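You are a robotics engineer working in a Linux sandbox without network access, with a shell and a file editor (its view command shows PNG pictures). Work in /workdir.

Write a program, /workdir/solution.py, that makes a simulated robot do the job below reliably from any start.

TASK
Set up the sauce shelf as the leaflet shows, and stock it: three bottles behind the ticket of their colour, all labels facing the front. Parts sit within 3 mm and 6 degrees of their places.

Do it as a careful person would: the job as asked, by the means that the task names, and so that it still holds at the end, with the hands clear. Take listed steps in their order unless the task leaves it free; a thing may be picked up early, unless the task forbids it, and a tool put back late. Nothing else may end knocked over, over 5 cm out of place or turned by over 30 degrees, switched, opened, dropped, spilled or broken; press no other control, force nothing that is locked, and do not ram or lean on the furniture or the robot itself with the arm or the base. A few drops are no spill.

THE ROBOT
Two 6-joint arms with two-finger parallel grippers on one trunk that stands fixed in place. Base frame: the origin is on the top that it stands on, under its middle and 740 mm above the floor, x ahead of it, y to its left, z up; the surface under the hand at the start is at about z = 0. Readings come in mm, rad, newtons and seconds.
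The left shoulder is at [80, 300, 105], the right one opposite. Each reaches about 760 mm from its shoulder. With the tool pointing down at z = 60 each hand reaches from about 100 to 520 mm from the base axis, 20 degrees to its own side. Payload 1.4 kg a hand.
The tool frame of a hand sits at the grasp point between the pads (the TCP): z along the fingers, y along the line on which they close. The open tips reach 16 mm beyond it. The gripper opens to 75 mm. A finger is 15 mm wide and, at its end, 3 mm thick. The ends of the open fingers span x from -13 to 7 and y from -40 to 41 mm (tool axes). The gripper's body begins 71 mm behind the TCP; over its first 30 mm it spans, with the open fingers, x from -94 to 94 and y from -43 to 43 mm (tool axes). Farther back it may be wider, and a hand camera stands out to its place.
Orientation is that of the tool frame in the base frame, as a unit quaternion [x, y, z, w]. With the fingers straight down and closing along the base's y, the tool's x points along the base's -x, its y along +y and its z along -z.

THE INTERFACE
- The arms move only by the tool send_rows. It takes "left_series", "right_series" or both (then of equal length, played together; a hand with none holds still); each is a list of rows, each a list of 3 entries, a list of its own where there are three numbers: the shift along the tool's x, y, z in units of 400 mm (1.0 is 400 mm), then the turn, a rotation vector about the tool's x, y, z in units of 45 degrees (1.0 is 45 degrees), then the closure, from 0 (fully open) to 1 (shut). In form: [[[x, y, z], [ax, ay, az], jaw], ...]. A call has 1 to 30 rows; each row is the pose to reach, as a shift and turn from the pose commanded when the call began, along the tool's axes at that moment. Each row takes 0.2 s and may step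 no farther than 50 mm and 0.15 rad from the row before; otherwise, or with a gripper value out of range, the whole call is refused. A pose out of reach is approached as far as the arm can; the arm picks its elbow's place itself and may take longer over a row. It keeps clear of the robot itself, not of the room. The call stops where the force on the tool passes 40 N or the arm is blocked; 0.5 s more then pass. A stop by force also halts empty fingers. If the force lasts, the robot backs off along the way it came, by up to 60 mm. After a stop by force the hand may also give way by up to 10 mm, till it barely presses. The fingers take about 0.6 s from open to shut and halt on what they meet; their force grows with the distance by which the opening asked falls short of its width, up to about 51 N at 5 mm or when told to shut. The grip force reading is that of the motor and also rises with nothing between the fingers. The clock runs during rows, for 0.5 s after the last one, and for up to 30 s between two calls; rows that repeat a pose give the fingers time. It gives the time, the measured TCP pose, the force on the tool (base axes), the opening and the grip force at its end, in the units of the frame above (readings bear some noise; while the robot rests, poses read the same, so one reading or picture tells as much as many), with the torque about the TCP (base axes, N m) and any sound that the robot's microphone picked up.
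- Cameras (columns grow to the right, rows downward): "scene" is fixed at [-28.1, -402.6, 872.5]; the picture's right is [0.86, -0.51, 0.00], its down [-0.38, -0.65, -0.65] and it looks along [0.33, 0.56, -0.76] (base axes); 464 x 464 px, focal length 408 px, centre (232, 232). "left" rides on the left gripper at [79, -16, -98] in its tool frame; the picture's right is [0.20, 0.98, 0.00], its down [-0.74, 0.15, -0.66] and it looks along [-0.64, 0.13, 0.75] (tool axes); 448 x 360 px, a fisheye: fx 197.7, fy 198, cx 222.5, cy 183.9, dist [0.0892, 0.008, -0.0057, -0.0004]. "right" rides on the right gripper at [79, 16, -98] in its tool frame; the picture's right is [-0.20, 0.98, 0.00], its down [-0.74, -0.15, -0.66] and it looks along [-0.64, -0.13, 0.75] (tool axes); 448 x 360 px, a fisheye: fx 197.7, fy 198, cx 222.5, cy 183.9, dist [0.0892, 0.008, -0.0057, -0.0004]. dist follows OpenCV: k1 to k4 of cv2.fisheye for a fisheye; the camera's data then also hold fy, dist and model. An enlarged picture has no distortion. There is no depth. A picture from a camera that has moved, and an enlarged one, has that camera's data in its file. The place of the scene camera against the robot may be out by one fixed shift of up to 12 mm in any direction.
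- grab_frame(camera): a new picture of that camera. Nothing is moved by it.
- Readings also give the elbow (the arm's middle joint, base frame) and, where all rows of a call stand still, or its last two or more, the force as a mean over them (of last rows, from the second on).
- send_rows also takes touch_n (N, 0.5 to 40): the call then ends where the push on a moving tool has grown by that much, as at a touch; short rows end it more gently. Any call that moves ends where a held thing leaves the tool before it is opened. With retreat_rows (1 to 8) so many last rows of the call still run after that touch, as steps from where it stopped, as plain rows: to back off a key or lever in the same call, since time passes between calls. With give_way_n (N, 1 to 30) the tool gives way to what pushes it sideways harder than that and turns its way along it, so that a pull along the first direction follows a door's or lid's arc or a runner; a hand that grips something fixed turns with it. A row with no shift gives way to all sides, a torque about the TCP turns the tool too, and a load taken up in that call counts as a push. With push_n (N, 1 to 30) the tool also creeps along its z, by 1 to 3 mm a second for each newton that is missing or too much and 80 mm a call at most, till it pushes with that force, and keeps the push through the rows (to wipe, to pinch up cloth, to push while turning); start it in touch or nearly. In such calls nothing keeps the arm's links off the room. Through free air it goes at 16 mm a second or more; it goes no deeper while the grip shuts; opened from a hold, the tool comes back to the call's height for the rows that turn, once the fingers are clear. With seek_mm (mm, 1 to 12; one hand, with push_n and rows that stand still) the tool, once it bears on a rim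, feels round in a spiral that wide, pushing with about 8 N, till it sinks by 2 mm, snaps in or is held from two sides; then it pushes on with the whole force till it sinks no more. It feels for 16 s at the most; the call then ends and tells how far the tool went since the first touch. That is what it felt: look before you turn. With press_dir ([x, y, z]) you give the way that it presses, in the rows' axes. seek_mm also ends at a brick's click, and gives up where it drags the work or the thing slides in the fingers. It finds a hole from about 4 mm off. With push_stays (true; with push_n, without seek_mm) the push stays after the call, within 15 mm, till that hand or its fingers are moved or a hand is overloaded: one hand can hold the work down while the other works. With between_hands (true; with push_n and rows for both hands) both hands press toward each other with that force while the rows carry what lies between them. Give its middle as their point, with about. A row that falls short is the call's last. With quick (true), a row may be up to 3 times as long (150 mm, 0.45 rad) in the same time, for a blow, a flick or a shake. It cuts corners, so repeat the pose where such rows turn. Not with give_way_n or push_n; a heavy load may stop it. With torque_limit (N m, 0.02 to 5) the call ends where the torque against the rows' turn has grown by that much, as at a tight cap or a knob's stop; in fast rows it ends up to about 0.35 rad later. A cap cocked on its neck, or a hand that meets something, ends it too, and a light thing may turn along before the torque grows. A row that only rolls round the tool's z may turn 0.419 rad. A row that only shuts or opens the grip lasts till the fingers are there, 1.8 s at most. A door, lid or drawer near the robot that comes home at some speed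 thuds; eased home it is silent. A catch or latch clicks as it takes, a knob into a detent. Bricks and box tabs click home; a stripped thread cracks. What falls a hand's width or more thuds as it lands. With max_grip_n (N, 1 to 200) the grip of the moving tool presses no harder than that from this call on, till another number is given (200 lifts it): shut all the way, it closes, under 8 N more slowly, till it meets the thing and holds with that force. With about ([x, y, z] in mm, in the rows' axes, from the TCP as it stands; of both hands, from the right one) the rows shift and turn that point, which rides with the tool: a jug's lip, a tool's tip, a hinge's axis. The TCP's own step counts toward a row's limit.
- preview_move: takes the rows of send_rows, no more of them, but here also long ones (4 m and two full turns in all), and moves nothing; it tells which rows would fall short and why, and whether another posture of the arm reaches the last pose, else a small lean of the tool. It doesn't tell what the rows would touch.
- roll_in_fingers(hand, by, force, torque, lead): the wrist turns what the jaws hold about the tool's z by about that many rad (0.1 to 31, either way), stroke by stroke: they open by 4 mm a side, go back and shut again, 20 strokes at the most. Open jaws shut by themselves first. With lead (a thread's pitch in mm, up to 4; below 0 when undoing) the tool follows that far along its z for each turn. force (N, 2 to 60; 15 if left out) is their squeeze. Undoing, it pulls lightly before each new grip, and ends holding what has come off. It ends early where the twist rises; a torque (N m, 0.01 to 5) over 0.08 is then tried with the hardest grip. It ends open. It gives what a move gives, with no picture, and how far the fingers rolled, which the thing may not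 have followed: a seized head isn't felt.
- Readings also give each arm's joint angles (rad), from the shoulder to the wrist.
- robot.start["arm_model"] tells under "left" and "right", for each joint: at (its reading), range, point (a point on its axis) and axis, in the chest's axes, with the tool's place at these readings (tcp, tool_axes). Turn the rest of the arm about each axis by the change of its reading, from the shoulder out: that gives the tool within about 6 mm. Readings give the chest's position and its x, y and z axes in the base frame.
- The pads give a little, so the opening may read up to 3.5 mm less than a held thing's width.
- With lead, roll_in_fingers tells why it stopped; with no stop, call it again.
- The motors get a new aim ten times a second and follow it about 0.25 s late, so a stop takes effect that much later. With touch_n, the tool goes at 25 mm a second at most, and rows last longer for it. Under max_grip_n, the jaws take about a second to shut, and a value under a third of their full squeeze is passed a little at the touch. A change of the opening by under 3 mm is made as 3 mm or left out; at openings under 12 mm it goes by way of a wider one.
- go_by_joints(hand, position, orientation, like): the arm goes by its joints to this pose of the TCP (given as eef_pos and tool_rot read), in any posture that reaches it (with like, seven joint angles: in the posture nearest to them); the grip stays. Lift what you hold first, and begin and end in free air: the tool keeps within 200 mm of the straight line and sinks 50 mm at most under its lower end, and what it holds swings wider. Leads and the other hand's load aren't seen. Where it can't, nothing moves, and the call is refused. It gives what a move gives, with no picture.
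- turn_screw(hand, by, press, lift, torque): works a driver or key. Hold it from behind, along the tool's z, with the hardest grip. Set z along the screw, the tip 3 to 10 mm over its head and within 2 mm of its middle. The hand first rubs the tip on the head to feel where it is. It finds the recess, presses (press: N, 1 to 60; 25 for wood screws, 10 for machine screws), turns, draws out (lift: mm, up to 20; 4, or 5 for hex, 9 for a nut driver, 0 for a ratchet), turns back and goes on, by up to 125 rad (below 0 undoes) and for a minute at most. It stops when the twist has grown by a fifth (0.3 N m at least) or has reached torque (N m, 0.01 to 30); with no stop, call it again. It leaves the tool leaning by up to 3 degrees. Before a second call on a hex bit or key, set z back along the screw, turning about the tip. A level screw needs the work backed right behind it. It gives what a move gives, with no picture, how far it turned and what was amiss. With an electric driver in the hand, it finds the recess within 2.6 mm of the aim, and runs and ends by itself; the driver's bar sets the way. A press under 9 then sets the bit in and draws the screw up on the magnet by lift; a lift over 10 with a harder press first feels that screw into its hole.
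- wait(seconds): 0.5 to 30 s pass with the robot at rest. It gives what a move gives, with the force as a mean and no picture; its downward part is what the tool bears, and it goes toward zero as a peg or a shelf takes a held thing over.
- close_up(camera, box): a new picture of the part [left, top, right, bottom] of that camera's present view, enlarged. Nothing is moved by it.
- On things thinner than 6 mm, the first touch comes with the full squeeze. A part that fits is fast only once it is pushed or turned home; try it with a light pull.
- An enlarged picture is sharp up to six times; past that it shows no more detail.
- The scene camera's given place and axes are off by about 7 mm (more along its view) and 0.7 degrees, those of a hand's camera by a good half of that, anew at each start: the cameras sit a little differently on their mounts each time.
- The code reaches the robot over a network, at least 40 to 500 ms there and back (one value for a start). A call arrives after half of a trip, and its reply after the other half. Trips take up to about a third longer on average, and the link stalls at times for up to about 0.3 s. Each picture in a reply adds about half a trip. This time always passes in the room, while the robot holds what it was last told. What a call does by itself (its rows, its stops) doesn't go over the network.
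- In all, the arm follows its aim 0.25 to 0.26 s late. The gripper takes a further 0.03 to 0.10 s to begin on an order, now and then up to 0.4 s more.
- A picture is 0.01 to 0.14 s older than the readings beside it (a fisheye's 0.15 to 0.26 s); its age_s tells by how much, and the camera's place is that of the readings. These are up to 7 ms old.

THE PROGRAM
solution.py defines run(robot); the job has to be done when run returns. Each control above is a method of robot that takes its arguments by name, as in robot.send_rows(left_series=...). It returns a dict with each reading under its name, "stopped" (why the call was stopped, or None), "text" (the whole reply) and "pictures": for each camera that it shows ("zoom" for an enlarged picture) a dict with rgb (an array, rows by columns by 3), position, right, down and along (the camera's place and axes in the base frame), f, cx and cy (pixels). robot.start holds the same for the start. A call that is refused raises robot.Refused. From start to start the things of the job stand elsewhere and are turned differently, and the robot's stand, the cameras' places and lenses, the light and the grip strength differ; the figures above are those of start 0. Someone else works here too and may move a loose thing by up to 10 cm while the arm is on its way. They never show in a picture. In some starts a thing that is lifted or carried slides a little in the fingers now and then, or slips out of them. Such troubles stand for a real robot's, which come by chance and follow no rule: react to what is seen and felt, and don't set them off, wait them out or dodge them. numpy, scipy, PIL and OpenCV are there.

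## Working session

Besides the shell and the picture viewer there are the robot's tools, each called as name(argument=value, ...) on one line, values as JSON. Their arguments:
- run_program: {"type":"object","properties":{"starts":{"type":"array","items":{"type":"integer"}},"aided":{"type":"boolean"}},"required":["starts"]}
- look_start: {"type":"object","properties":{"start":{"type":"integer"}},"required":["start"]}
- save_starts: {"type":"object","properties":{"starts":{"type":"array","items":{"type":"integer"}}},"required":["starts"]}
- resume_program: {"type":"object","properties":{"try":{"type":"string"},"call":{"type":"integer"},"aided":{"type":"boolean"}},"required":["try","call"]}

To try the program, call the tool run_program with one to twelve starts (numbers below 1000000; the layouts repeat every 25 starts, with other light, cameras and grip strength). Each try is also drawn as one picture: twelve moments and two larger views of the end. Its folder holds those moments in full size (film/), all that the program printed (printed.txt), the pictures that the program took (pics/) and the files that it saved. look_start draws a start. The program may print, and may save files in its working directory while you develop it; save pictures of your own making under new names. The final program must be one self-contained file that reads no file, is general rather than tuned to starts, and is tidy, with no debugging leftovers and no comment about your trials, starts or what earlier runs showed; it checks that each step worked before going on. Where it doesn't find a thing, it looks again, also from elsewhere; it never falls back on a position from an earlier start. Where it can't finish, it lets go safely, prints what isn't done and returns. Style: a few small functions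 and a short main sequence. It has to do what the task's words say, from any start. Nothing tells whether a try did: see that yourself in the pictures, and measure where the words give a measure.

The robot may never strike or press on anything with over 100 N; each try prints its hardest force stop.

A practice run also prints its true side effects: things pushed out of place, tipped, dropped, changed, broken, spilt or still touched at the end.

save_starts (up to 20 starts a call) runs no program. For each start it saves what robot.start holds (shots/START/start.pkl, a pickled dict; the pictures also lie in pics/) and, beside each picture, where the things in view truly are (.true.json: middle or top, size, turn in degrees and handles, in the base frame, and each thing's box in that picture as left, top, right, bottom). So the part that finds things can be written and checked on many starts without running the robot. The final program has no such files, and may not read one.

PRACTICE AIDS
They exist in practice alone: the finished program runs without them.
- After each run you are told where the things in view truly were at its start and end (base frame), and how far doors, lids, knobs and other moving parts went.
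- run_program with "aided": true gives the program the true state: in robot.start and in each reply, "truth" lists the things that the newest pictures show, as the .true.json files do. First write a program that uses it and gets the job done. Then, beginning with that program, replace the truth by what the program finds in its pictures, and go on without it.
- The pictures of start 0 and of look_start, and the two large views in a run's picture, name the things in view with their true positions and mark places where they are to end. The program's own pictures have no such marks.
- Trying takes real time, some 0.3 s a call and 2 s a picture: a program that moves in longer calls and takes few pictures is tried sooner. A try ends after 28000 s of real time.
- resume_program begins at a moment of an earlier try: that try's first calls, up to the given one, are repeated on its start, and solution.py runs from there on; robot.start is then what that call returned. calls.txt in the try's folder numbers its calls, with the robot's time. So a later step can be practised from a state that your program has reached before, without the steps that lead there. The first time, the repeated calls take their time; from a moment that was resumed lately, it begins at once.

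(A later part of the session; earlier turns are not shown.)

```bash
cd /workdir && cat src/sight.py src/belief.py
```

```text
from belief import *

SWELL = 0.2
BENCH_COLOUR = np.array([0.5, 0.625, 0.55])


class Picture:
    """A picture with its lens; T is the best estimate of where it was taken from."""

    def __init__(self, data, camera):
        self.rgb, self.camera, self.T = np.asarray(data["rgb"]), camera, camera.T
        self.f = np.array([data["f"], data.get("fy", data["f"])])
        self.centre = np.array([data["cx"], data["cy"]]) - 0.5
        self.dist = data.get("dist")
        self.smooth = cv2.GaussianBlur(self.rgb.astype(np.float32), (0, 0), 0.5)
        self.clear = np.ones(self.rgb.shape[:2], np.uint8)
        if self.dist is not None:
            self.clear = cv2.circle(self.clear * 0, tuple(int(v) for v in self.centre), 226, 1, -1)
        self.clear[:2] = self.clear[-2:] = self.clear[:, :2] = self.clear[:, -2:] = 0

    def project(self, P):
        """Pixels of points in the camera's frame."""
        if self.dist is None:
            return np.clip(P[..., :2] / np.maximum(P[..., 2:], 1e-3) * self.f + self.centre, -9000, 9000)
        r = norm(P[..., :2]) + 1e-9
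        angle = np.minimum(np.arctan2(r, P[..., 2]), 1.5)
        scale = angle * np.polyval([*self.dist[::-1], 1], angle * angle) / r
        return P[..., :2] * scale[..., None] * self.f + self.centre

    def shrunk(self, factor):
        small, size = copy.copy(self), (np.array(self.clear.shape[::-1]) / factor).astype(int)
        scale = size / self.clear.shape[::-1]
        small.f, small.centre = self.f * scale, (self.centre + 0.5) * scale - 0.5
        small.smooth, small.clear = (cv2.resize(image, size, interpolation=cv2.INTER_AREA) for image in (self.smooth, self.clear))
        return small

    def see(self, points):
        return self.project((points - self.T[:3, 3]) @ self.T[:3, :3])

    def mask(self, centres, radii):
        """Marks the hull of some spheres as hidden."""
        corners = np.array(list(itertools.product((-0.65, 0.65), repeat=3)))
        P = carry(inv(self.T), (centres[:, None] + radii[:, None, None] * corners).reshape(-1, 3))
        if (P[:, 2] > 15).any():
            hull = cv2.convexHull(self.project(P[P[:, 2] > 15]).astype(np.int32))
            cv2.fillConvexPoly(self.clear, hull, 0)

    def shows(self, uv):
        return sample(self.clear, uv, cv2.INTER_NEAREST) > 0

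    def balanced(self):
        """Colours in which the deck is white, judged by the green of the bench."""
        rgb = cv2.GaussianBlur(self.rgb.astype(np.float32), (0, 0), 0.6)
        r, g, b = np.moveaxis(rgb + 4, 2, 0)
        bench = (g > 1.08 * r) & (g < 1.7 * r) & (g > 1.03 * b) & (g < 1.55 * b) & (g > 55)
        if bench.mean() > 0.08:
            self.camera.white = np.percentile(rgb[bench], 60, axis=0) / BENCH_COLOUR
        return rgb / self.camera.white.astype(np.float32)

    def colours(self):
        """How well each pixel fits each of the colours that spots can have."""
        r, g, b = np.moveaxis(self.balanced() + 0.04, 2, 0)
        red, blue, top = np.log(r / g), np.log(b / g), np.maximum(np.maximum(r, g), b)
        plain = ramp(red, -0.16, -0.1) * ramp(red, 0.22, 0.14) * ramp(blue, -0.3, -0.18)
        around = cv2.morphologyEx(g, cv2.MORPH_CLOSE, np.ones((9, 9)))
        return [plain * ramp(g, 0.55, 0.7),
                ramp(red, 0.1, 0.18) * ramp(red, 0.65, 0.5) * ramp(blue, -0.15, -0.25) * ramp(blue, -1.0, -0.8),
                ramp(red, 0.45, 0.7),
                ramp(top, 0.55, 0.4) * ramp(abs(red), 0.35, 0.2) * ramp(abs(blue), 0.5, 0.3),
                ramp(red, -0.42, -0.6),
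                ramp(blue, -0.7, -1.0) * ramp(red, 0.5, 0.35) * ramp(red, -0.3, -0.15),
                ramp(red, -0.08, -0.14) * ramp(red, -0.5, -0.38) * ramp(g, 0.22, 0.32),
                ramp(around - g, 0.05, 0.3) * ramp(around, 0.65, 0.8)]


def sample(image, uv, how=cv2.INTER_LINEAR):
    """Values of an image at an array of pixels."""
    rows = uv.reshape(-1 if uv.ndim > 2 else 1, uv.shape[-2], 2).astype(np.float32)
    if not rows.size:
        return np.zeros(uv.shape[:-1] + image.shape[2:])
    return cv2.remap(image, rows, None, how).reshape(uv.shape[:-1] + image.shape[2:])


def behind(points, eye, T, boxes, margin):
    """Which points are hidden from the eye by boxes at pose T."""
    a = carry(inv(T), points)
    d = at(inv(T), eye) - a
    a = (a + d * (1.5 / norm(d))[:, None])[:, None] - boxes[:, :3]
    half = boxes[:, 3:6] + [margin, margin, min(margin, 0.0)] - np.outer(boxes[:, 6], [0.1, 0.1, 0])
    with np.errstate(divide="ignore", invalid="ignore"):
        t1, t2 = (-half - a) / d[:, None], (half - a) / d[:, None]
    enter, leave = np.minimum(t1, t2).max(2), np.maximum(t1, t2).min(2)
    return ((enter < leave) & (leave > 0) & (enter < 1)).any(1)


def edges_in_view(picture, things, C, around):
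    """The things' edge samples that show from C; around holds all things' poses in that frame.

    A last column tells which of them are outlines, which are nearly always seen."""
    E = np.vstack([np.c_[carry(around[t], t.shape.edges[:, :3]),
                         (t.shape.edges[:, 3:12].reshape(-1, 3) @ around[t][:3, :3].T).reshape(-1, 9),
                         t.shape.edges[:, 12], np.full(len(t.shape.edges), i)] for i, t in enumerate(things)])
    eye = inv(C)[:3, 3]
    to_eye = (eye - E[:, :3]) / norm(eye - E[:, :3])[:, None]
    first, second = (E[:, 6:9] * to_eye).sum(1), (E[:, 9:12] * to_eye).sum(1)
    seen = np.choose(E[:, 12].astype(int), [(first > 0) | (second > 0), first * second < 0, first > 0.2])
    seen &= (abs((E[:, 3:6] * to_eye).sum(1)) < 0.97) & picture.shows(picture.project(carry(C, E[:, :3])))
    for other, T in around.items():
        own = E[:, 13] == (things.index(other) if other in things else -1)
        for these, margin in ((seen & ~own, 1.0), (seen & own, -0.4 - other.shape.boxes[0, 6] / 5)):
            if these.any():
                seen[these] = ~behind(E[these, :3], eye, T, other.shape.boxes, margin)
    E[:, 13] = (first * second < 0) | (E[:, 12] == RIM)
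    return E[seen]


def pixel_motion(picture, C, points):
    """Pixels of a thing's points, and how they move with its twist."""
    P = carry(C, points)
    uv = picture.project(P)
    shift = (picture.project(P[:, None] + 0.05 * C[:3, :3].T) - uv[:, None]).swapaxes(1, 2) / 0.05
    return uv, np.concatenate([shift, np.cross(points[:, None], shift)], 2)


def steps_across(picture, C, E, doubt):
    """For each edge sample, the colour steps near it: offsets, weights and their bright sides."""
    uv, motion = pixel_motion(picture, C, E[:, :3])
    along = (motion[:, :, :3] @ E[:, 3:6, None])[..., 0]
    along /= norm(along)[:, None] + 1e-9
    across = along[:, ::-1] * [-1, 1]
    across *= np.sign(np.einsum("ni,nij,nj->n", across, motion[:, :, :3], E[:, 9:12]) + 1e-9)[:, None]
    J = np.einsum("ni,nij->nj", across, motion)
    reach = np.clip(3 * norm(J @ doubt), 2.0, 16.0)
    s = np.arange(-np.ceil(reach.max()) - 1.25, np.ceil(reach.max()) + 1.3, 0.5)
    line = uv[:, None] + s[:, None] * across[:, None]
    profile = np.log(sum(sample(picture.smooth, line + k * along[:, None]) for k in (-1, 0, 1)) / 3 + 20)
    step, s = profile[:, 3:] - profile[:, :-3], (s[3:] + s[:-3]) / 2
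    bright = step.mean(2)
    size = np.sqrt(bright ** 2 + 3 * step.var(2))
    size = np.where(E[:, 12:13] == RIM, np.maximum(bright, 0), size)
    a, b, c = size[:, :-2], size[:, 1:-1], size[:, 2:]
    offset = s[1:-1] + 0.25 * (a - c) / np.minimum(a - 2 * b + c, -1e-6)
    peak = (b >= a) & (b > c) & (abs(s[1:-1]) < reach[:, None]) & picture.shows(line[:, 2:-3])
    weight = peak * ramp(b, 0.02, 0.12) * (0.6 + 0.4 * ramp(b, 0.1, 0.5))
    best = np.argsort(-weight, 1)[:, :4 if reach.max() > 4 else 2]
    return J, *(np.take_along_axis(v, best, 1) for v in (offset * peak, weight, np.sign(bright[:, 1:-1])))


def root(covariance):
    values, vectors = np.linalg.eigh(covariance)
    return vectors * np.sqrt(np.maximum(values, 0))


def nearest_steps(predicted, offset, weight, width):
    """Gives each sample to the colour steps near its predicted offset: their weight and mean."""
    share = weight * np.exp(-0.5 * ((offset - predicted[..., None]) / width) ** 2)
    return share.max(-1), (share ** 2 * offset).sum(-1) / ((share ** 2).sum(-1) + 1e-12)


def best_shift(J, offset, weight, rng):
    """The shift, in units of its doubt, that lays the most samples on colour steps."""
    wide, trust = np.percentile(norm(J), 70), min(1.0, 50 / len(J))
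    z = np.zeros((1, 6))
    if wide > 0.7:
        z = np.vstack([z, 1.2 * rng.standard_normal((int(min(900, 120 * wide ** 2)), 6))])
    for width, keep in zip(np.geomspace(max(wide / 2.5, 0.9), 0.55, 6), (40, 20, 12, 8, 4, 1)):
        w, s = nearest_steps(z @ J.T, offset, weight, width)
        best = np.argsort(0.3 * (z * z).sum(1) - trust * w.sum(1))[:keep]
        w, s = w[best] * trust / width ** 2, s[best]
        z = np.linalg.solve((J.T * w[:, None]) @ J + np.eye(6), ((w * s) @ J)[..., None])[..., 0]
    return z[0]


Match = namedtuple("Match", "C H b count share")


def match_edges(picture, things, C, doubt, around, rng):
    """Fits the things' edges to the picture, starting at C; doubt is a root of its covariance."""
    E = edges_in_view(picture, things, C, around)
    if len(E) < 8:
        return Match(C, None, None, 0, 0.0)
    for _ in range(5):
        wide = np.percentile(norm(pixel_motion(picture, C, E[:, :3])[1] @ doubt), 70)
        J, offset, weight, _ = steps_across(picture.shrunk(min(wide / 4, 8)) if wide > 5 else picture, C, E, doubt)
        C = C @ twist(doubt @ best_shift(J @ doubt, offset, weight, rng))
        doubt = doubt * min(1.0, max(0.35, 0.7 / wide))
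        if wide < 1.0:
            break
    E = edges_in_view(picture, things, C, around)
    if len(E) < 8:
        return Match(C, None, None, 0, 0.0)
    J, offset, weight, bright = steps_across(picture, C, E, np.zeros((6, 6)))
    mm = norm(J[:, :3])
    w, s = nearest_steps(np.zeros(len(E)), offset, weight, np.hypot(0.6, 0.25 * mm)[:, None])
    share = np.average(w > 0.25, weights=0.3 + E[:, 13])
    w = w * min(1.0, 50 / len(E)) / (0.35 ** 2 + (0.15 * mm) ** 2)
    # Glare moves edges toward their dark side, and rounded corners move them inward.
    glare = np.take_along_axis(bright, abs(offset - s[:, None]).argmin(1)[:, None], 1)
    J = np.c_[J, 0.25 * glare, SWELL * (J[:, :3] * (E[:, 6:9] + E[:, 9:12])).sum(1) * (E[:, 12] != RIM)]
    H, b = (J.T * w) @ J, J.T @ (w * s)
    bias = H[:6, 6:] @ np.linalg.inv(H[6:, 6:] + np.eye(2))
    H, b = H[:6, :6] - bias @ H[6:, :6], b[:6] - bias @ b[6:]
    blur = np.linalg.inv(np.eye(6) + H * spread(0.3 / np.median(mm), 0) ** 2)
    return Match(C, blur @ H, blur @ b, len(E), share)


def colour_score(maps, S, uv):
    return sum(sample(maps[int(c)], uv[..., S[:, 3] == c, :]) @ S[S[:, 3] == c, 4] for c in set(S[:, 3]))


def match_colours(picture, S, C, doubt, rng):
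    """Narrows a wide doubt down by the colour spots S; returns the new pose and doubt."""
    maps = [m * picture.clear for m in picture.colours()]
    z, scatter = np.zeros(6), 1.3 * np.eye(6)
    for _ in range(7):
        uv, motion = pixel_motion(picture, C @ twist(doubt @ z), S[:, :3])
        blur = max(0.8, 0.2 * np.median(norm(motion @ doubt @ scatter)))
        blurred = {c: cv2.GaussianBlur(maps[int(c)], (0, 0), blur) for c in set(S[:, 3])}
        tries = rng.standard_normal((1500, 6)) @ scatter.T
        score = colour_score(blurred, S, uv + (tries @ (motion @ doubt).reshape(-1, 6).T).reshape(1500, -1, 2))
        best = tries[np.argsort(0.006 * ((z + tries) ** 2).sum(1) - score / abs(S[:, 4]).sum() * 2)[:60]]
        z, scatter = z + best.mean(0), root(np.cov(best.T) + 0.15 * scatter @ scatter.T)
    pixels_left = max(3.0, 3.0 * np.median(norm(motion[..., :3])))
    return C @ twist(doubt @ z), doubt * min(1.0, pixels_left / np.median(norm(motion @ doubt)))


def score_map(pictures, S, middle, span, yaws, cell):
    """How well the spots S fit the pictures at each yaw and each place of a square of the bench."""
    pad = int(norm(S[:, :2]).max() / cell) + 1
    size = int(2 * span / cell) + 1
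    axis = (np.arange(size + 2 * pad) - pad) * cell - span
    grid = np.stack(np.meshgrid(middle[0] + axis, middle[1] + axis, [0.0], indexing="ij"), -1)[:, :, 0]
    levels = np.round(S[:, 2] / 6) * 6
    layers = {key: 0.0 for key in zip(levels, S[:, 3])}
    cover = {level: 0.4 for level in levels}
    for picture in pictures:
        maps = picture.colours()
        for level in cover:
            points = (grid + [0, 0, level]).astype(np.float32)
            uv, rays = picture.see(points), points - picture.T[:3, 3]
            seen = picture.shows(uv) * ramp(-rays[..., 2] / norm(rays), 0.15, 0.5)
            cover[level] = cover[level] + seen
            for colour in set(S[levels == level, 3]):
                layers[level, colour] = layers[level, colour] + seen * sample(maps[int(colour)], uv)
    layers = {key: cv2.GaussianBlur(np.float32(layer / cover[key[0]]), (0, 0), 0.7) for key, layer in layers.items()}
    scores = np.zeros((len(yaws), size, size), np.float32)
    for score, yaw in zip(scores, yaws):
        shifts = np.round(carry(flat(0, 0, yaw), S[:, :3])[:, :2] / cell).astype(int) + pad
        for (i, j), level, spot in zip(shifts, levels, S):
            score += np.float32(spot[4]) * layers[level, spot[3]][i:i + size, j:j + size]
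    return scores / S[S[:, 4] > 0, 4].sum(), grid[pad:-pad, pad:-pad]


def likely_places(pictures, S, middle, span, yaws, cell, count=1, apart=45.0, taken=None):
    """The best places for a thing with the spots S, as (score, pose); taken rules points out."""
    scores, grid = score_map(pictures, S, middle, span, yaws, cell)
    best, found = scores.max(0), []
    if taken:
        best[taken(grid.reshape(-1, 3)).reshape(best.shape)] = -9
    for _ in range(count):
        i, j = np.unravel_index(best.argmax(), best.shape)
        found.append((best[i, j], flat(*grid[i, j, :2], yaws[scores[:, i, j].argmax()])))
        best[norm(grid - grid[i, j]) < apart] = -9
    return found
from shapes import *


def spread(mm, degrees):
    return np.r_[np.broadcast_to(mm, 3), rad(np.broadcast_to(degrees, 3))]


class Belief:
    """One Kalman filter for all that is uncertain: joint errors, camera mounts and the things' poses."""

    def __init__(self):
        self.x, self.P = np.zeros(0), np.zeros((0, 0))

    def add(self, sigma):
        part = slice(len(self.x), len(self.x) + len(sigma))
        self.x, self.P = np.pad(self.x, (0, len(sigma))), np.pad(self.P, (0, len(sigma)))
        self.fade(part, 0.0, sigma)
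        return part

    def fade(self, part, keep, sigma):
        """Keeps this share of what is known of a part, and adds new doubt: spreads, or a root of a covariance."""
        sigma = np.diag(sigma) if np.ndim(sigma) == 1 else sigma
        self.x[part] *= keep
        self.P[part] *= keep
        self.P[:, part] *= keep
        self.P[part, part] += sigma @ sigma.T

    def between(self, viewer, thing):
        """The thing's pose in the viewer's frame, and its twist per unit of the state."""
        T = thing.T
        return inv(viewer.T) @ T, adjoint(inv(T)) @ (thing.screws() - viewer.screws())

    def update(self, viewer, thing, C, H, b):
        """Takes in a measurement: information H and gradient b of the pose near C."""
        start = self.x.copy()
        for _ in range(3):
            now, A = self.between(viewer, thing)
            off = untwist(inv(C) @ now) + A @ (start - self.x)
            gain = self.P @ A.T @ np.linalg.inv(np.eye(6) + H @ A @ self.P @ A.T)
            self.x = start + gain @ (b - H @ off)
        self.P = self.P - gain @ H @ A @ self.P
        self.P = (self.P + self.P.T) / 2

    def surprise(self, viewer, thing, C, H, b):
        """How unlikely such a measurement is, as a chi-square."""
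        now, A = self.between(viewer, thing)
        pull = b - H @ untwist(inv(C) @ now)
        return pull @ np.linalg.solve(H + H @ A @ self.P @ A.T @ H + 1e-6 * np.eye(6), pull)

    def pin(self, viewer, thing, C, rows):
        """Takes in that the thing is at C as far as these rows, each over its spread, see its twist."""
        self.update(viewer, thing, C, rows.T @ rows, np.zeros(6))


class Frame:
    """A pose on a parent frame (None is the bench), with a correction kept in the belief."""

    def __init__(self, belief, parent, local, sigma, shape=None):
        self.belief, self.shape, self.part = belief, shape, belief.add(sigma)
        self.parent, self.local = parent, local
        self.labelled, self.checked, self.done, self.home = False, False, False, None
        self.relays = self.placings = self.setbacks = 0

    def put(self, parent, local, sigma):
        self.parent, self.local = parent, local
        self.belief.fade(self.part, 0.0, sigma)

    def doubt(self, sigma):
        self.belief.fade(self.part, 1.0, sigma)

    def move_onto(self, parent):
        """Lets it ride on another frame from now on."""
        change = np.eye(len(self.belief.x))
        local, change[self.part] = self.belief.between(parent, self)
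        self.parent, self.local = parent, local
        self.belief.x[self.part], self.belief.P = 0, change @ self.belief.P @ change.T

    @property
    def on_parent(self):
        return self.local @ twist(self.belief.x[self.part])

    @property
    def T(self):
        return self.parent.T @ self.on_parent if self.parent else self.on_parent

    def screws(self):
        S = self.parent.screws() if self.parent else np.zeros((6, len(self.belief.x)))
        S[:, self.part] = adjoint(self.T)
        S[:3, self.part][:, :3] = (self.parent.T @ self.local if self.parent else self.local)[:3, :3]
        return S
```

```bash
cd /workdir && cat src/motion.py src/body.py
```

```text
from room import *

STIFFNESS = np.array([80.0, 80.0, 80.0, 10.0, 10.0, 10.0]) * 1000
DRAG = np.array([4.0, 10.0, 10.0, 10.0, 9.0, 7.0]) / 1000
PARKED = {"left": np.array([1.0, -0.3, 1.47, 1.42, 0, 0]), "right": np.array([-1.0, -0.3, 1.47, 1.42, 0, 0])}


class Setback(Exception):
    """A step did not work out."""


def load_of(arm):
    return Load(arm.held.shape, arm.held.on_parent) if arm.held else None


def room_of(cell, arm, skip=()):
    return Room(cell, arm, max(arm.gap, arm.opening), load_of(arm), skip)


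def commands_for(arm, Q):
    """The commands that bring the soft joints to Q, with what the hand carries."""
    commands = Q - arm.error
    if arm.held:
        middle = arm.held.on_parent @ [*arm.held.shape.boxes[0, :3], 1]
        heights = (fk(arm.side, Q[..., None, :] + 1e-4 * np.eye(7, 6, -1)) @ middle)[..., 2]
        commands = commands + WEIGHTS.get(arm.held.shape.name, 0.0) * (heights[..., 1:] - heights[..., :1]) * 1e4 / STIFFNESS
    return commands


def strain(arm):
    """How far each joint trails its command."""
    return arm.command - commands_for(arm, arm.q)


def order(cell, control, **arguments):
    try:
        return cell.take(control(**arguments))
    except cell.robot.Refused as why:
        raise Setback(f"a move was refused ({why})") from why


def jump(cell, arm, command):
    T = fk(arm.side, command)
    order(cell, cell.robot.go_by_joints, hand=arm.side, position=T[:3, 3].tolist(), like=joints_to(arm.side, command.tolist()),
          orientation=Rotation.from_matrix(T[:3, :3]).as_quat().tolist())
    arm.command = command


def play(cell, arm, commands):
    """Sends commanded joint angles as rows."""
    commands = np.clip(commands, LOW + 0.002, HIGH - 0.002)
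    for chunk in np.split(commands, range(22, len(commands), 22)):
        steps = [untwist(T) for T in inv(fk(arm.side, arm.command)) @ fk(arm.side, chunk)]
        rows = [[(x[:3] / 400).tolist(), (x[3:] / rad(45)).tolist(), 1 - arm.opening / 75] for x in steps]
        reply = order(cell, cell.robot.send_rows, **{arm.side + "_series": rows})
        arm.command = chunk[-1]
        lag = norm(jacobian(arm.side, arm.q)[:3] @ strain(arm))
        trouble = reply["stopped"] or "out of reach" * ("out of reach" in reply["text"]) or "held back" * int(lag > 36)
        if trouble:
            arm.command = np.clip(arm.read, LOW + 0.002, HIGH - 0.002)
            with contextlib.suppress(Setback):
                jump(cell, arm, arm.command)
            raise Setback(f"the {arm.side} arm stopped short ({trouble})")


def grip(cell, arm, opening, rows=1):
    arm.opening = float(opening)
    play(cell, arm, [arm.command] * rows)


def follow(cell, arm, path, mm=36.0):
    """Moves through joint positions, so many mm a row, with a soft start and end and a lead for friction."""
    path = [arm.q, *path]
    dense = np.vstack([np.linspace(a, b, 2 + int(way_length(a, b) / 5)) for a, b in zip(path, path[1:])])
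    T = fk(arm.side, dense)
    turned = Rotation.from_matrix((inv(T[:-1]) @ T[1:])[:, :3, :3]).magnitude()
    done = np.r_[0, np.cumsum(np.maximum(norm(np.diff(T[:, :3, 3], axis=0)) / mm, turned / 0.115))]
    count = int(done[-1] + 3)
    pace = np.cumsum(np.minimum(np.minimum(np.arange(count), np.arange(count)[::-1]) * 0.35 + 0.3, 1))
    share = np.r_[pace / pace[-1], 1]
    Q = np.array([np.interp(share * done[-1], done, column) for column in dense.T]).T
    turns = np.clip(4 * np.diff(Q, axis=0, prepend=[arm.q]), -0.008, 0.008)
    leads = itertools.accumulate(turns, lambda lead, more: np.clip(lead + more, -DRAG, DRAG), initial=strain(arm))
    play(cell, arm, commands_for(arm, Q) + list(leads)[1:])


def straight(start, end):
    x = untwist(inv(start) @ end)
    return [start @ twist(x * share) for share in np.linspace(0, 1, 2 + int(norm(x[:3]) / 10))[1:]]


def glide(cell, arm, *poses, mm=14.0):
    """Moves the tool along straight lines."""
    poses = [arm.T, *poses]
    Q, margin = arm.ik(np.array([T for a, b in zip(poses, poses[1:]) for T in straight(a, b)]))
    if margin.min() < -0.03:
        raise Setback(f"a pose is out of the {arm.side} arm's reach")
    follow(cell, arm, Q, mm)


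def nudge(cell, arm, T, mm=6.0):
    """Moves a short way to T, leaning on the joints' friction as hard as it has taken so far."""
    goal = arm.ik(T)[0]
    free = commands_for(arm, goal)
    command = free + np.clip(arm.command + goal - arm.q - free, -0.035, 0.035)
    play(cell, arm, np.linspace(arm.command, command, 2 + int(way_length(arm.command, command) / mm))[1:])


def settle(cell, arm, T, points=((0, 0, 0), (50, 0, 0)), within=1.0, tries=3):
    """Nudges until these points of the tool are where they are at pose T."""
    for _ in range(tries):
        if (norm(carry(T, points) - carry(arm.T, points)) > within).any():
            nudge(cell, arm, T)


def swoop(cell, arm, start, goal, trim):
    """Backs off to start and goes on to goal. Every joint takes a run-up, so that it drags alike each time.

    The trim is added to the commands; the one that would have been right is returned."""
    a, b = arm.ik(np.array([start, goal]))[0]
    side = np.where(a - b > -0.004, 1, -1)
    a, top, b = commands_for(arm, np.array([a, b + side * np.maximum(abs(a - b), 2 * DRAG + 0.004), b]))
    end = b - side * DRAG + trim
    play(cell, arm, [(arm.command + a) / 2, a, top, *np.linspace(top, end, 6), end])
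    return np.clip(strain(arm) + side * DRAG, -0.02, 0.02)


def travel(cell, arm, q, skip=()):
    path = route(room_of(cell, arm, skip), arm.q, q, cell.rng)
    if path is None:
        raise Setback(f"no free way for the {arm.side} arm")
    follow(cell, arm, path)


def park(cell, arm):
    if abs(arm.read - PARKED[arm.side]).max() > 0.06:
        travel(cell, arm, PARKED[arm.side] + arm.error)


def rise(cell, arm):
    """Takes the arm from where it starts up and back, before anything is known of the bench."""
    pan, start = arm.read[0], fk(arm.side, arm.read)[:3, 3]
    jump(cell, arm, ik(arm.side, pose(start + [0, 0, 45], tool_axes(pan, 0.15)))[0])
    glide(cell, arm, pose(start + [0, 0, 145], tool_axes(pan, 0.65)), mm=30)
    follow(cell, arm, [np.r_[pan, PARKED[arm.side][1:]]])


def viewpoints(cell, arm, point, distance, liking):
    """Free joint positions from which the hand's camera sees a point, the best first."""
    pan = np.arctan2(*(point - BASE[arm.side])[1::-1])
    Q = cell.rng.uniform([pan - 0.9, -1.0, 0.6, 0.2, -0.9, -1.9], [pan + 0.9, 1.2, 2.7, 1.45, 0.9, 1.9], (30000, 6))
    Q = Q[((Q - arm.error > LOW + 0.06) & (Q - arm.error < HIGH - 0.06)).all(1)]
    T = arm.fk(Q)
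    eyes = (T @ arm.camera.on_parent)[:, :3, 3]
    rays, far = point - eyes, norm(point - eyes)
    facing = (T[:, :3, :3] @ [-0.35, 0, 0.937] * rays).sum(1) / far
    score = 10 * facing - abs(far - distance) / 120 + liking(Q, rays / far[:, None])
    Q = Q[np.argsort(-score + 9 * (facing < 0.9))[:400]]
    return Q[room_of(cell, arm)(Q) > 12]


def look_from(cell, arm, point, distance=260, liking=lambda Q, rays: -rays[:, 2]):
    """Takes the hand to where its camera sees the point well."""
    if not cell.other(arm).held:
        park(cell, cell.other(arm))
    for q in viewpoints(cell, arm, np.asarray(point, float), distance, liking)[:4]:
        path = route(room_of(cell, arm), arm.q, q, cell.rng, (250,))
        if path is not None:
            follow(cell, arm, path)
            return True
    return False
from sight import *

PLAY = np.array([0.003, 0.003, 0.003, 0.004, 0.004, 0.004])
JITTER = np.array([0.001, 0.0006, 0.0006, 0.0008, 0.0015, 0.001])


def finger_balls():
    """Spheres (x, y from the pad's face, z, radius) that fill one finger."""
    rows = []
    for h in (-14, -7, 0, 8, 17, 28, 40, 52, 62):
        r = np.interp(h, (-16, 0, 40, 55), (1.6, 3, 7, 14))
        far = np.interp(h, (-16, 28, 47, 55), (-4, -45, -70, -93))
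        rows += [(x, r, -h, r) for x in np.linspace(8 - r, far + r, max(2, round((8 - far) / max(9, 1.7 * r))))]
    return np.array(rows)


FINGER = finger_balls()
PALM = np.array([(x, y, -82, 15) for x in (-80, -55, -29, -3) for y in (-30, -10, 10, 30)])
NECK = np.array([(-44, 0, -h, 31) for h in (112, 140, 168)])
BRACKET = np.array([(89, 18, -111, 19), (62, 11, -122, 14), (36, 6, -127, 13), (8, 2, -127, 14)])
LINKS = ((0, 1, 6, 40), (1, 2, 6, 38), (2, 3, 2, 36), (3, 4, 2, 37))
GROUPS = np.cumsum([len(FINGER)] * 2 + [len(PALM), len(NECK), len(BRACKET)] + [n for _, _, n, _ in LINKS[:-1]])


def balls(side, q, gap):
    """Centres and radii of spheres that fill the arm and its gripper."""
    T, points = chain(side, q)
    finger, mirror = FINGER + [0, gap / 2, 0, 0], np.array([1, -1, 1, 1])
    hand = np.vstack([finger, finger * mirror, PALM, NECK, BRACKET * mirror if side == "left" else BRACKET])
    centres, radii = [carry(T, hand[:, :3])], [hand[:, 3]]
    for a, b, count, radius in LINKS:
        share = np.arange(1, count + 1)[:, None] / count
        centres.append(points[..., a, None, :] * (1 - share) + points[..., b, None, :] * share)
        radii.append(np.full(count, radius))
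    return np.concatenate(centres, -2), np.concatenate(radii)


def camera_pose(data):
    axes = Rotation.from_matrix(np.array([data["right"], data["down"], data["along"]]).T)
    return pose(data["position"], axes.as_matrix())


class Arm:
    """What is known of one arm: its readings and, from the belief, where it truly is."""

    def __init__(self, belief, side, start):
        self.belief, self.side, self.held, self.grasp = belief, side, None, None
        self.offset, self.play = belief.add(rad([0.6, 0.6, 0.7, 2.8, 2.3, 2.3])), belief.add(PLAY)
        self.base = belief.add(np.full(3, 3.0))
        # The readings are about right for the TCP straight ahead, whatever the wrist's errors.
        ahead = ik(side, pose(BASE[side] + [340, 0, 120], DOWN))[0]
        self.lever = -DOWN @ jacobian(side, ahead)[:3] * [0, 0, 0, 1, 1, 1]
        self.read = joints_of(side, start[side + "_joint angles"])
        self.command, self.opening = self.read, 75.0
        self.take(start)
        mount = inv(fk(side, self.read)) @ camera_pose(start["pictures"][side])
        self.camera = Frame(belief, self, mount, spread(5, 0.45))

    def take(self, reply):
        read = joints_of(self.side, reply[self.side + "_joint angles"])
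        moved = abs(read - self.read).max()
        if moved > 0.0015:
            keep = np.exp(-moved / 0.25)
            self.belief.fade(self.play, keep, np.hypot(PLAY * np.sqrt(1 - keep ** 2), JITTER))
            self.belief.fade(self.offset, 1.0, np.full(6, 0.0008 * np.sqrt(moved)))
        self.read, self.gap = read, reply[self.side + "_finger_gap"]

    @property
    def error(self):
        return self.belief.x[self.offset] + self.belief.x[self.play]

    @property
    def q(self):
        return self.read + self.error

    @property
    def shift(self):
        return self.belief.x[self.base] + self.lever @ self.belief.x[self.offset]

    @property
    def T(self):
        return self.fk(self.q)

    def fk(self, q):
        return pose(self.shift) @ fk(self.side, q)

    def ik(self, T):
        q, margin = ik(self.side, pose(-self.shift) @ T)
        read = q - self.belief.x[self.offset]
        return q, np.minimum(margin + 0.04, np.minimum(read - LOW, HIGH - read).min(-1))

    def balls(self, q, gap):
        centres, radii = balls(self.side, q, gap)
        return centres + self.shift, radii

    def screws(self):
        S = np.zeros((6, len(self.belief.x)))
        S[:, self.offset] = S[:, self.play] = adjoint(self.T) @ jacobian(self.side, self.q)
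        S[:3, self.offset] += self.lever
        S[:3, self.base] = np.eye(3)
        return S


SEATED = spread((0.4, 0.4, 0.2), (1.5, 0.1, 0.3))


def on_bench(mm, degrees):
    return spread((mm, mm, 1.5), (0.15, 0.15, degrees))


class Cell:
    """The work cell as far as it is known, and the cameras that tell about it."""

    def __init__(self, robot):
        self.robot, self.belief, self.rng = robot, Belief(), np.random.default_rng(1)
        self.arms = {side: Arm(self.belief, side, robot.start) for side in BASE}
        self.cameras = {side: arm.camera for side, arm in self.arms.items()}
        self.cameras["scene"] = Frame(self.belief, None, camera_pose(robot.start["pictures"]["scene"]), spread(10, 0.8))
        for camera in self.cameras.values():
            camera.white = np.full(3, 200.0)
        self.lenses = {name: Picture(robot.start["pictures"][name], camera) for name, camera in self.cameras.items()}
        self.things, self.bounds, self.deck = [], {}, None

    def add(self, shape, parent, local, sigma):
        self.things.append(Frame(self.belief, parent, local, sigma, shape))
        return self.things[-1]

    def take(self, reply):
        for arm in self.arms.values():
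            arm.take(reply)
        return reply

    def snap(self, name, box=None):
        reply = self.robot.grab_frame(camera=name) if box is None else self.robot.close_up(camera=name, box=box)
        picture = Picture(reply["pictures"][name if box is None else "zoom"], self.cameras[name])
        picture.name, picture.read = name, self.arms[name].read if name in self.arms else None
        for side, arm in self.arms.items():
            picture.mask(BASE[side] + np.array([[0, 0, 20], [0, 0, 110]]), np.array([60.0, 60.0]))
            centres, radii = arm.balls(arm.q, arm.gap)
            for i, group in enumerate(np.split(np.arange(len(radii)), GROUPS)):
                if i < 4 if side == name else not arm.held:
                    picture.mask(centres[group], radii[group] + (1.5 if side == name else 10))
        return picture

    def zoom(self, name, points):
        """A picture that is enlarged as far as it can be with these points in it."""
        lens = self.lenses[name]
        uv, size = lens.project(carry(inv(lens.camera.T), points)), np.array(lens.rgb.shape[1::-1])
        low, high = np.clip(uv.min(0) - 12, 0, size - 60), np.clip(uv.max(0) + 12, 60, size)
        side = max(*(high - low), 76)
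        corner = np.clip((low + high - side) / 2, 0, size - side).astype(int)
        return self.snap(name, [*corner.tolist(), *(corner + int(side)).tolist()] if side < 300 else None)

    def other(self, arm):
        return next(other for other in self.arms.values() if other is not arm)

    def remove(self, thing):
        self.things = [t for t in self.things if t not in self.family(thing)]

    def named(self, *words):
        return [t for t in self.things if any(word in t.shape.name for word in words)]

    def family(self, thing):
        """A thing and all that sits on it."""
        return [thing] + [t for child in self.things if child.parent is thing for t in self.family(child)]

    def spots_of(self, thing):
        return np.vstack([np.c_[carry(inv(thing.T) @ t.T, t.shape.spots[:, :3]), t.shape.spots[:, 3:]]
                          for t in self.family(thing)])

    def match(self, picture, thing, whole=False, slack=np.zeros((6, 6))):
        """Looks for a thing, or for it and all on it, near where it is believed to be."""
        C, A = self.belief.between(picture.camera, thing)
        doubt = root(A @ self.belief.P @ A.T + np.diag(spread(0.5, 0.1) ** 2) + slack @ slack.T)
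        back = inv(thing.T)
        around = {t: back @ t.T for t in self.things}
        S = self.spots_of(thing)
        S, starts = S[picture.shows(picture.project(carry(C, S[:, :3])))], [(C, doubt)]
        if norm(doubt[:3]).max() > 7:
            starts += [(C, doubt / 2)] + [match_colours(picture, S, C, doubt, self.rng) for _ in range(len(S) > 12)]
        matches = [match_edges(picture, self.family(thing) if whole else [thing], *start, around, self.rng) for start in starts]
        return max(matches, key=lambda match: match.share * match.count ** 0.2)

    def locate(self, picture, thing, whole=False, slack=None, share=0.6, count=20):
        """Refines the belief by a thing's edges in a new picture; tells whether they fit, or None if too few show to say.

        With slack, a root of a covariance, the thing may have shifted since it was last seen."""
        match = self.match(picture, thing, whole)
        if slack is not None:
            shifted = self.match(picture, thing, whole, slack)
            if shifted.count >= count and shifted.share - match.share > max(0.03, 2.5 / shifted.count):
                match = shifted
        if match.count < count or match.share < share - 0.1 * ramp(match.count, 100, 300):
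            return False if match.count > 2.5 * count else None
        if slack is not None:
            thing.doubt(slack * (1.0 if self.belief.surprise(picture.camera, thing, *match[:3]) > 10 else 0.1))
        self.belief.update(picture.camera, thing, match.C, match.H, match.b)
        picture.T = picture.camera.T
        return True
```

```bash
cd /workdir && cat src/shapes.py; cat tmp/b13.py; cat tmp/views.py; cat tmp/b3.py
```

```text
from geo import *

# A shape has boxes (middle, half size, corner radius) that fill it, samples of its edges
# (point, direction, two face normals, kind) and spots (point, colour, weight) of known colour.
Shape = namedtuple("Shape", "name boxes edges spots")
SHARP, SMOOTH, RIM = 0, 1, 2
WHITE, WOOD, RED, DARK, GREEN, YELLOW, BENCH, HOLE = range(8)
UP = np.array([0.0, 0.0, 1.0])


def box(low, high, radius=0.0):
    return [*np.add(low, high) / 2, *np.subtract(high, low) / 2, radius]


def spots(colour, weight, xs, ys, zs):
    points = list(itertools.product(xs, ys, zs))
    return [[*p, colour, weight / len(points)] for p in points]


def edge(a, b, n1, n2, kind, step):
    length = norm(b - a)
    count = max(1, round(length / step))
    return [[*(a + (b - a) * (i + 0.5) / count), *(b - a) / length, *n1, *n2, kind] for i in range(count)]


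def prism(corners, low, high, step, axes=np.eye(3)):
    """Edges of an anticlockwise outline that is drawn out along the third of the axes."""
    points, along = np.asarray(corners, float) @ axes[:2], axes[2]
    sides = np.roll(points, -1, 0) - points
    normals = np.cross(sides / norm(sides)[:, None], along)
    rows = []
    for a, side, n, before in zip(points, sides, normals, np.roll(normals, 1, 0)):
        rows += edge(a + low * along, a + side + low * along, n, -along, SHARP, step)
        rows += edge(a + high * along, a + side + high * along, n, along, SHARP, step)
        if np.cross(before, n) @ along > 0:
            kind = SMOOTH if before @ n > 0.8 else SHARP
            rows += edge(a + low * along, a + high * along, before, n, kind, min(step, (high - low) / 2))
    return rows


def rectangle(x0, y0, x1, y1):
    return [(x0, y0), (x1, y0), (x1, y1), (x0, y1)]


def arc(x, y, radius, angles):
    return [(x + radius * np.cos(a), y + radius * np.sin(a)) for a in rad(angles)]


def slotted(name, x, y0, y1, top, slots, colours):
    """A block with slots (x, y, length, width) in its top."""
    edges = prism(rectangle(-x, y0, x, y1), 0, top, 9)
    for sx, sy, length, width in slots:
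        rim = np.c_[rectangle(sx - length / 2, sy - width / 2, sx + length / 2, sy + width / 2), [top] * 4]
        for a, b in zip(rim, np.roll(rim, -1, 0)):
            edges += edge(a, b, UP, np.cross(b - a, UP) / norm(b - a), RIM, max(3.5, norm(b - a) / 10))
    return Shape(name, np.array([box((-x, y0, 0), (x, y1, top))]), np.array(edges), np.array(colours))


UPRIGHT = np.array([[1.0, 0, 0], [0, 0, 1], [0, -1, 0]])


def plate(name, half, thick, height, tabs, tab_half, tab, colours, corner=0.0, rail=0.0):
    """An upright plate; its origin is in the middle of the edge that it rests on."""
    foot = [(x + dx * tab_half, -dz * tab) for x in tabs for dx, dz in ((-1, 0), (-1, 1), (1, 1), (1, 0))]
    top = [(half, height - rail), (-half, height - rail)]
    if corner:
        top = arc(half - corner, height - corner, corner, [0, 22, 45, 68, 90])
        top += [(-x, z) for x, z in top[::-1]]
    edges = prism([(-half, 0)] + foot + [(half, 0)] + top, -thick / 2, thick / 2, min(6, half / 8), UPRIGHT)
    edges = [e for e in edges if (e[2] > 3 - tab or not tab) and not (rail and e[2] >= height - rail)]
    if rail:
        edges += prism(rectangle(-half, height - rail, half, height), -2, 2, 6, UPRIGHT)
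    boxes = [box((-half, -thick / 2, 0), (half, thick / 2, height))]
    boxes += [box((x - tab_half, -thick / 2, -tab), (x + tab_half, thick / 2, 0)) for x in tabs]
    return Shape(name, np.array(boxes), np.array(edges), np.array(colours))


def wedged(shape, rise, tip):
    """A plate with a wedge on its top."""
    half, thick, top = shape.boxes[0, 3:6] * [1, 1, 2]
    edges = [e for e in shape.edges if e[2] < top - 0.1]
    for face in np.array([(0, -1, 0), (0, 1, 0)]):
        slope = (rise * face + (thick - tip) * UP) / np.hypot(rise, thick - tip)
        for middle, *rest in ((thick * face + top * UP, face, slope, SMOOTH), (tip * face + (top + rise) * UP, slope, UP, SHARP)):
            edges += edge(middle - (half, 0, 0), middle + (half, 0, 0), *rest, 6)
    return shape._replace(edges=np.array(edges), boxes=np.vstack([shape.boxes, box((-half, -tip, top), (half, tip, top + rise))]))


def ticket(name, colour):
    return plate(name + " ticket", 24, 3, 34, [0], 12, 12, spots(colour, 1, (-18, -9, 0, 9, 18), [0], [31]), corner=3)


def bottle(name, colour):
    around = np.arange(0, 360, 12)
    body = [e for e in prism(arc(0, 0, 25.25, np.arange(0, 360, 6)), 20, 68, 6) if e[12] == SMOOTH]
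    ring = [e for e in prism(arc(0, 0, 19.2, around), 99.2, 101, 4) if e[2] < 99.3]
    edges = body + ring + prism(arc(0, 0, CAP_RADIUS, around), 102.9, 118.1, 4)
    colours = spots(colour, 1, (-10, 0, 10), (-10, 0, 10), [118]) + spots(RED, 0.3, [0], [0], (76, 84))
    colours += [[x, y, 118, colour, -0.08] for x, y in arc(0, 0, 27, np.arange(0, 360, 30))]
    boxes = [box((-r, -r, low), (r, r, high), r) for r, low, high in ((25, 0, 84), (22, 84, 96), (CAP_RADIUS, 96, 118))]
    return Shape(name + " bottle", np.array(boxes), np.array(edges), np.array(colours))


def leaflet():
    slope = pose(R=turn(0, -LEAFLET_LEAN))
    edges = prism(rectangle(-210, 0, 210, 297), -1, 1, 15, UPRIGHT @ slope[:3, :3].T)
    printed = spots(WHITE, 1, np.linspace(-200, 200, 9), [0], (10, 135, 288))
    printed += spots(WHITE, 0.5, (-200, -100, 48, 200), [0], (40, 100, 170))
    printed += spots(GREEN, 0.2, [92], [0], (45, 70, 95)) + spots(YELLOW, 0.2, [124], [0], (45, 70, 95))
    colours = [[*at(slope, s[:3]), *s[3:]] for s in printed]
    colours += spots(WHITE, -1, np.linspace(-200, 200, 9), [-14], [0])
    colours += spots(BENCH, 0.3, (-228, 228), (5, 25), [0])
    steps = np.linspace(0, 297, 11)[:, None] * slope[:3, 2]
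    boxes = [box((-212, a[1], 0), (212, 200, b[2])) for a, b in zip(steps, steps[1:])]
    return Shape("leaflet", np.array(boxes), np.array(edges), np.array(colours))


CAP_RADIUS, LEAFLET_LEAN = 18.8, rad(35)
DECK_TOP, RACK_TOP, HOLDER_TOP, BOARD_TOP, POCKET = 36.0, 31.0, 19.0, 150.0, 14.0
LANES = {"green": -64.0, "yellow": 0.0, "black": 64.0}
HUES = {"green": GREEN, "yellow": YELLOW, "black": DARK}
DIVIDER_X, DIVIDER_Y, BOARD_Y, FENCE_Y, TICKET_Y = (-96.0, -32.0, 32.0, 96.0), 7.5, 89.0, -73.0, -92.5
ROWS_Y = (59.5, 7.5, -44.5)
IN_RACK = {"divider": (-112.0, -78.0, -44.0, -10.0), "fence": 24.5, "header": 65.5, "board": 109.5}
IN_HOLDER = (-78.0, 0.0, 78.0)

DECK_SLOTS = ([(x, DIVIDER_Y + y, 4, 15) for x in DIVIDER_X for y in (-50, 50)]
              + [(x, y, *size) for x in (-64, 64) for y, size in ((BOARD_Y, (33, 6)), (FENCE_Y, (17, 4)))]
              + [(x, TICKET_Y, 25, 4) for x in LANES.values()])
DECK = slotted("deck", 110, -102.5, 102.5, DECK_TOP, DECK_SLOTS,
               spots(WHITE, 1, (-103, -50, 0, 50, 103), (-82, -20, 30, 96), [DECK_TOP])
               + spots(WHITE, -0.4, (-124, 124), (-80, -30, 30, 80), [DECK_TOP])
               + spots(WHITE, -0.4, (-90, -30, 30, 90), (-116, 116), [DECK_TOP])
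               + [[x, y, DECK_TOP, HOLE, 0.06] for x, y, _, _ in DECK_SLOTS])
RACK = slotted("rack", 109.3, -126, 125, RACK_TOP,
               [(x, y, 15, 4) for x in (-50, 50) for y in IN_RACK["divider"]]
               + [(x, IN_RACK[part], *size) for x in (-64, 64) for part, size in (("fence", (17, 4)), ("board", (33, 6)))]
               + [(0, IN_RACK["header"], 205, 13)],
               spots(WOOD, 1, (-102, 102), (-118, -80, -40, 0, 88, 118), [RACK_TOP])
               + spots(WOOD, 0.3, (-50, 0, 50), [-120], [RACK_TOP])
               + spots(WOOD, -0.5, (-135, 135), (-110, -50, 10, 70), [16])
               + spots(WOOD, -0.3, (-80, 0, 80), [-150], [16]))
HOLDER = slotted("holder", 105.5, -16, 16, HOLDER_TOP, [(x, 0, 25, 4) for x in IN_HOLDER],
                 spots(WOOD, 1, (-100, -45, -33, 33, 45, 100), (-9, 0, 9), [HOLDER_TOP])
                 + spots(BENCH, 0.6, (-100, -39, 39, 100), (-40, 40), [10])
                 + spots(BENCH, 0.3, (-120, 120), [0], [10]))
DIVIDER = plate("divider", 76, 3, 46, (-50, 50), 7, 12, spots(DARK, 0.2, (-65, -30, 0, 30, 65), [0], (15, 35)), corner=10)
FENCE = plate("fence", 100, 3, 40, (-64, 64), 8, 12, spots(RED, 0.2, (-90, -45, 0, 45, 90), [0], [38]), rail=5)
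BOARD = wedged(plate("board", 97, 5, BOARD_TOP - 4, (-64, 64), 16, 24, spots(BENCH, -0.3, (-85, 0, 85), [0], (60, 135))), 4, 1)
HEADER = plate("header", 102, 12, 50, [], 0, 0, spots(RED, 0.5, (-92, -45, 0, 45, 92), [0], [48]))
TICKETS = {name: ticket(name, colour) for name, colour in HUES.items()}
ANY_TICKET = plate("ticket", 24, 3, 34, [0], 12, 12, spots(WOOD, -0.3, (-15, 0, 15), [0], [28]) + spots(BENCH, -0.3, (-15, 0, 15), [0], [28]), corner=3)
BOTTLES = {name: bottle(name, colour) for name, colour in HUES.items()}
LEAFLET = leaflet()
WEIGHTS = {"divider": 0.3, "fence": 0.3, "board": 1.2, "header": 0.8, **{b.name: 2.5 for b in BOTTLES.values()}}
import sys,os; os.environ['OMP_NUM_THREADS']=os.environ['OPENBLAS_NUM_THREADS']='1'; sys.path.insert(0,'/workdir/tmp')
from b3 import *
np.set_printoptions(precision=1,suppress=True,linewidth=200)
for run in ('029_start127','030_start130'):
    G=Log(run); T=final(Log('028_'+run[4:])); D=inv(true_deck(T)); S=G.snaps[:-1]
    k=dict(tr=[(u['name'].split()[0],at(D,u['centre'])[:2]) for u in T if 'bottle' in u['name']],start=G.start,S=S,calls={n:G.calls[n] for n in range(S[0]['call'],S[-1]['call']+1)})
    for mode in ('deck','frame'):
        o=[]
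        for c,p,l in replay(k):
            B=c.named('bottle')
            if l['box']:
                for b in B: b.put(c.deck,flat(*b.on_parent[:2,3],yaw_of(b.on_parent),36),spread((2.5,2.5,.05),(.02,.02,1)))
            ok=c.locate(p,c.deck) if mode=='deck' else frame(c,p)
            if l['box']:
                oks=[c.locate(p,b,count=14) for b in B]
                E=np.array([truth_of(k,b)-b.on_parent[:2,3] for b in B if truth_of(k,b) is not None]); o.append(f"{l['call']}{'' if ok else '?'}{E.mean(0)}")
        print(run,mode,*o)
def _views(cell):
    fam = cell.family(cell.deck); pts = np.vstack([corners_of(t) for t in fam]); caps = np.vstack([corners_of(t) for t in fam if t.shape is not HEADER and t.shape is not BOARD])
    point = at(cell.deck.T, (0, 7, 130)); A = cell.deck.T[:3, :3]
    def shots(name, tag):
        say("VIEW", tag, name, at(inv(cell.deck.T), cell.cameras[name].T[:3, 3]).round())
        p = cell.snap(name); cell.locate(p, cell.deck, whole=True); cell.zoom(name, pts if name == "scene" else caps)
    for arm in cell.arms.values(): park(cell, arm)
    shots("scene", "scene")
    for arm in sorted(cell.arms.values(), key=lambda arm: norm(point - BASE[arm.side])):
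        for tag, d, want in (("top", 240, (0, 0.1, -1)), ("left", 240, (0.7, 0.1, -0.7)), ("front", 240, (0, 0.7, -0.7)), ("right", 240, (-0.7, 0.1, -0.7))):
            if look_from(cell, arm, point, d, lambda Q, rays: 6 * rays @ (A @ want)): shots(arm.side, tag)
    for arm in cell.arms.values(): park(cell, arm)
def run(robot): _views(_restore(robot))
run = _wrap(run)
import sys; sys.path.insert(0,'/workdir/tmp')
from b1 import *
import body,sight,shapes
C=pickle.load(open('/workdir/tmp/b2.pkl','rb'))
def replay(k):
    G=Log.__new__(Log); G.start=k['start']; c=G.cell(k['S'][0]); by={l['call']:l for l in k['S']}
    for n,call in sorted(k['calls'].items()):
        if n in by: G.now=l=by[n]; yield c,c.snap(l['cam'],l['box']),l
        elif 'left_finger_gap' in call['reply']: c.take(call['reply'])
def truth_of(k,b):
    P=[p for n,p in k['tr'] if n==NAME[b.shape.name.split()[0]] and norm(p-b.on_parent[:2,3])<15]
    return P[0] if P else None
def report(name,E):
    E=np.array(E); print(name,len(E),'mean',E.mean(0).round(2),'sd',E.std(0).round(2),'>2',(norm(E[:,:2])>2).mean().round(3),'max',norm(E[:,:2]).max().round(1),flush=True)
def frame(c,p):
    fam=c.family; c.family=lambda t:[u for u in fam(t) if not is_round(u.shape) and (os.environ.get('H') or u.shape.name not in ('board','header'))]
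    ok=c.locate(p,c.deck,whole=True); del c.family; return ok
if __name__=='__main__':
  for mode in sys.argv[1:]:
    E=[]
    for k in C:
        first=True
        for c,p,l in replay(k):
            B=c.named('bottle')
            if first:
                for b in B: b.put(c.deck,flat(*b.on_parent[:2,3],yaw_of(b.on_parent),36),spread((2.5,2.5,.05),(.02,.02,1)))
                first=False
            if mode=='none': break
            frame(c,p)
            if l['box'] or 'all' in mode:
                for b in B: c.locate(p,b,count=14)
        E+=[truth_of(k,b)-b.on_parent[:2,3] for b in B if truth_of(k,b) is not None]
    report(mode,E)
```

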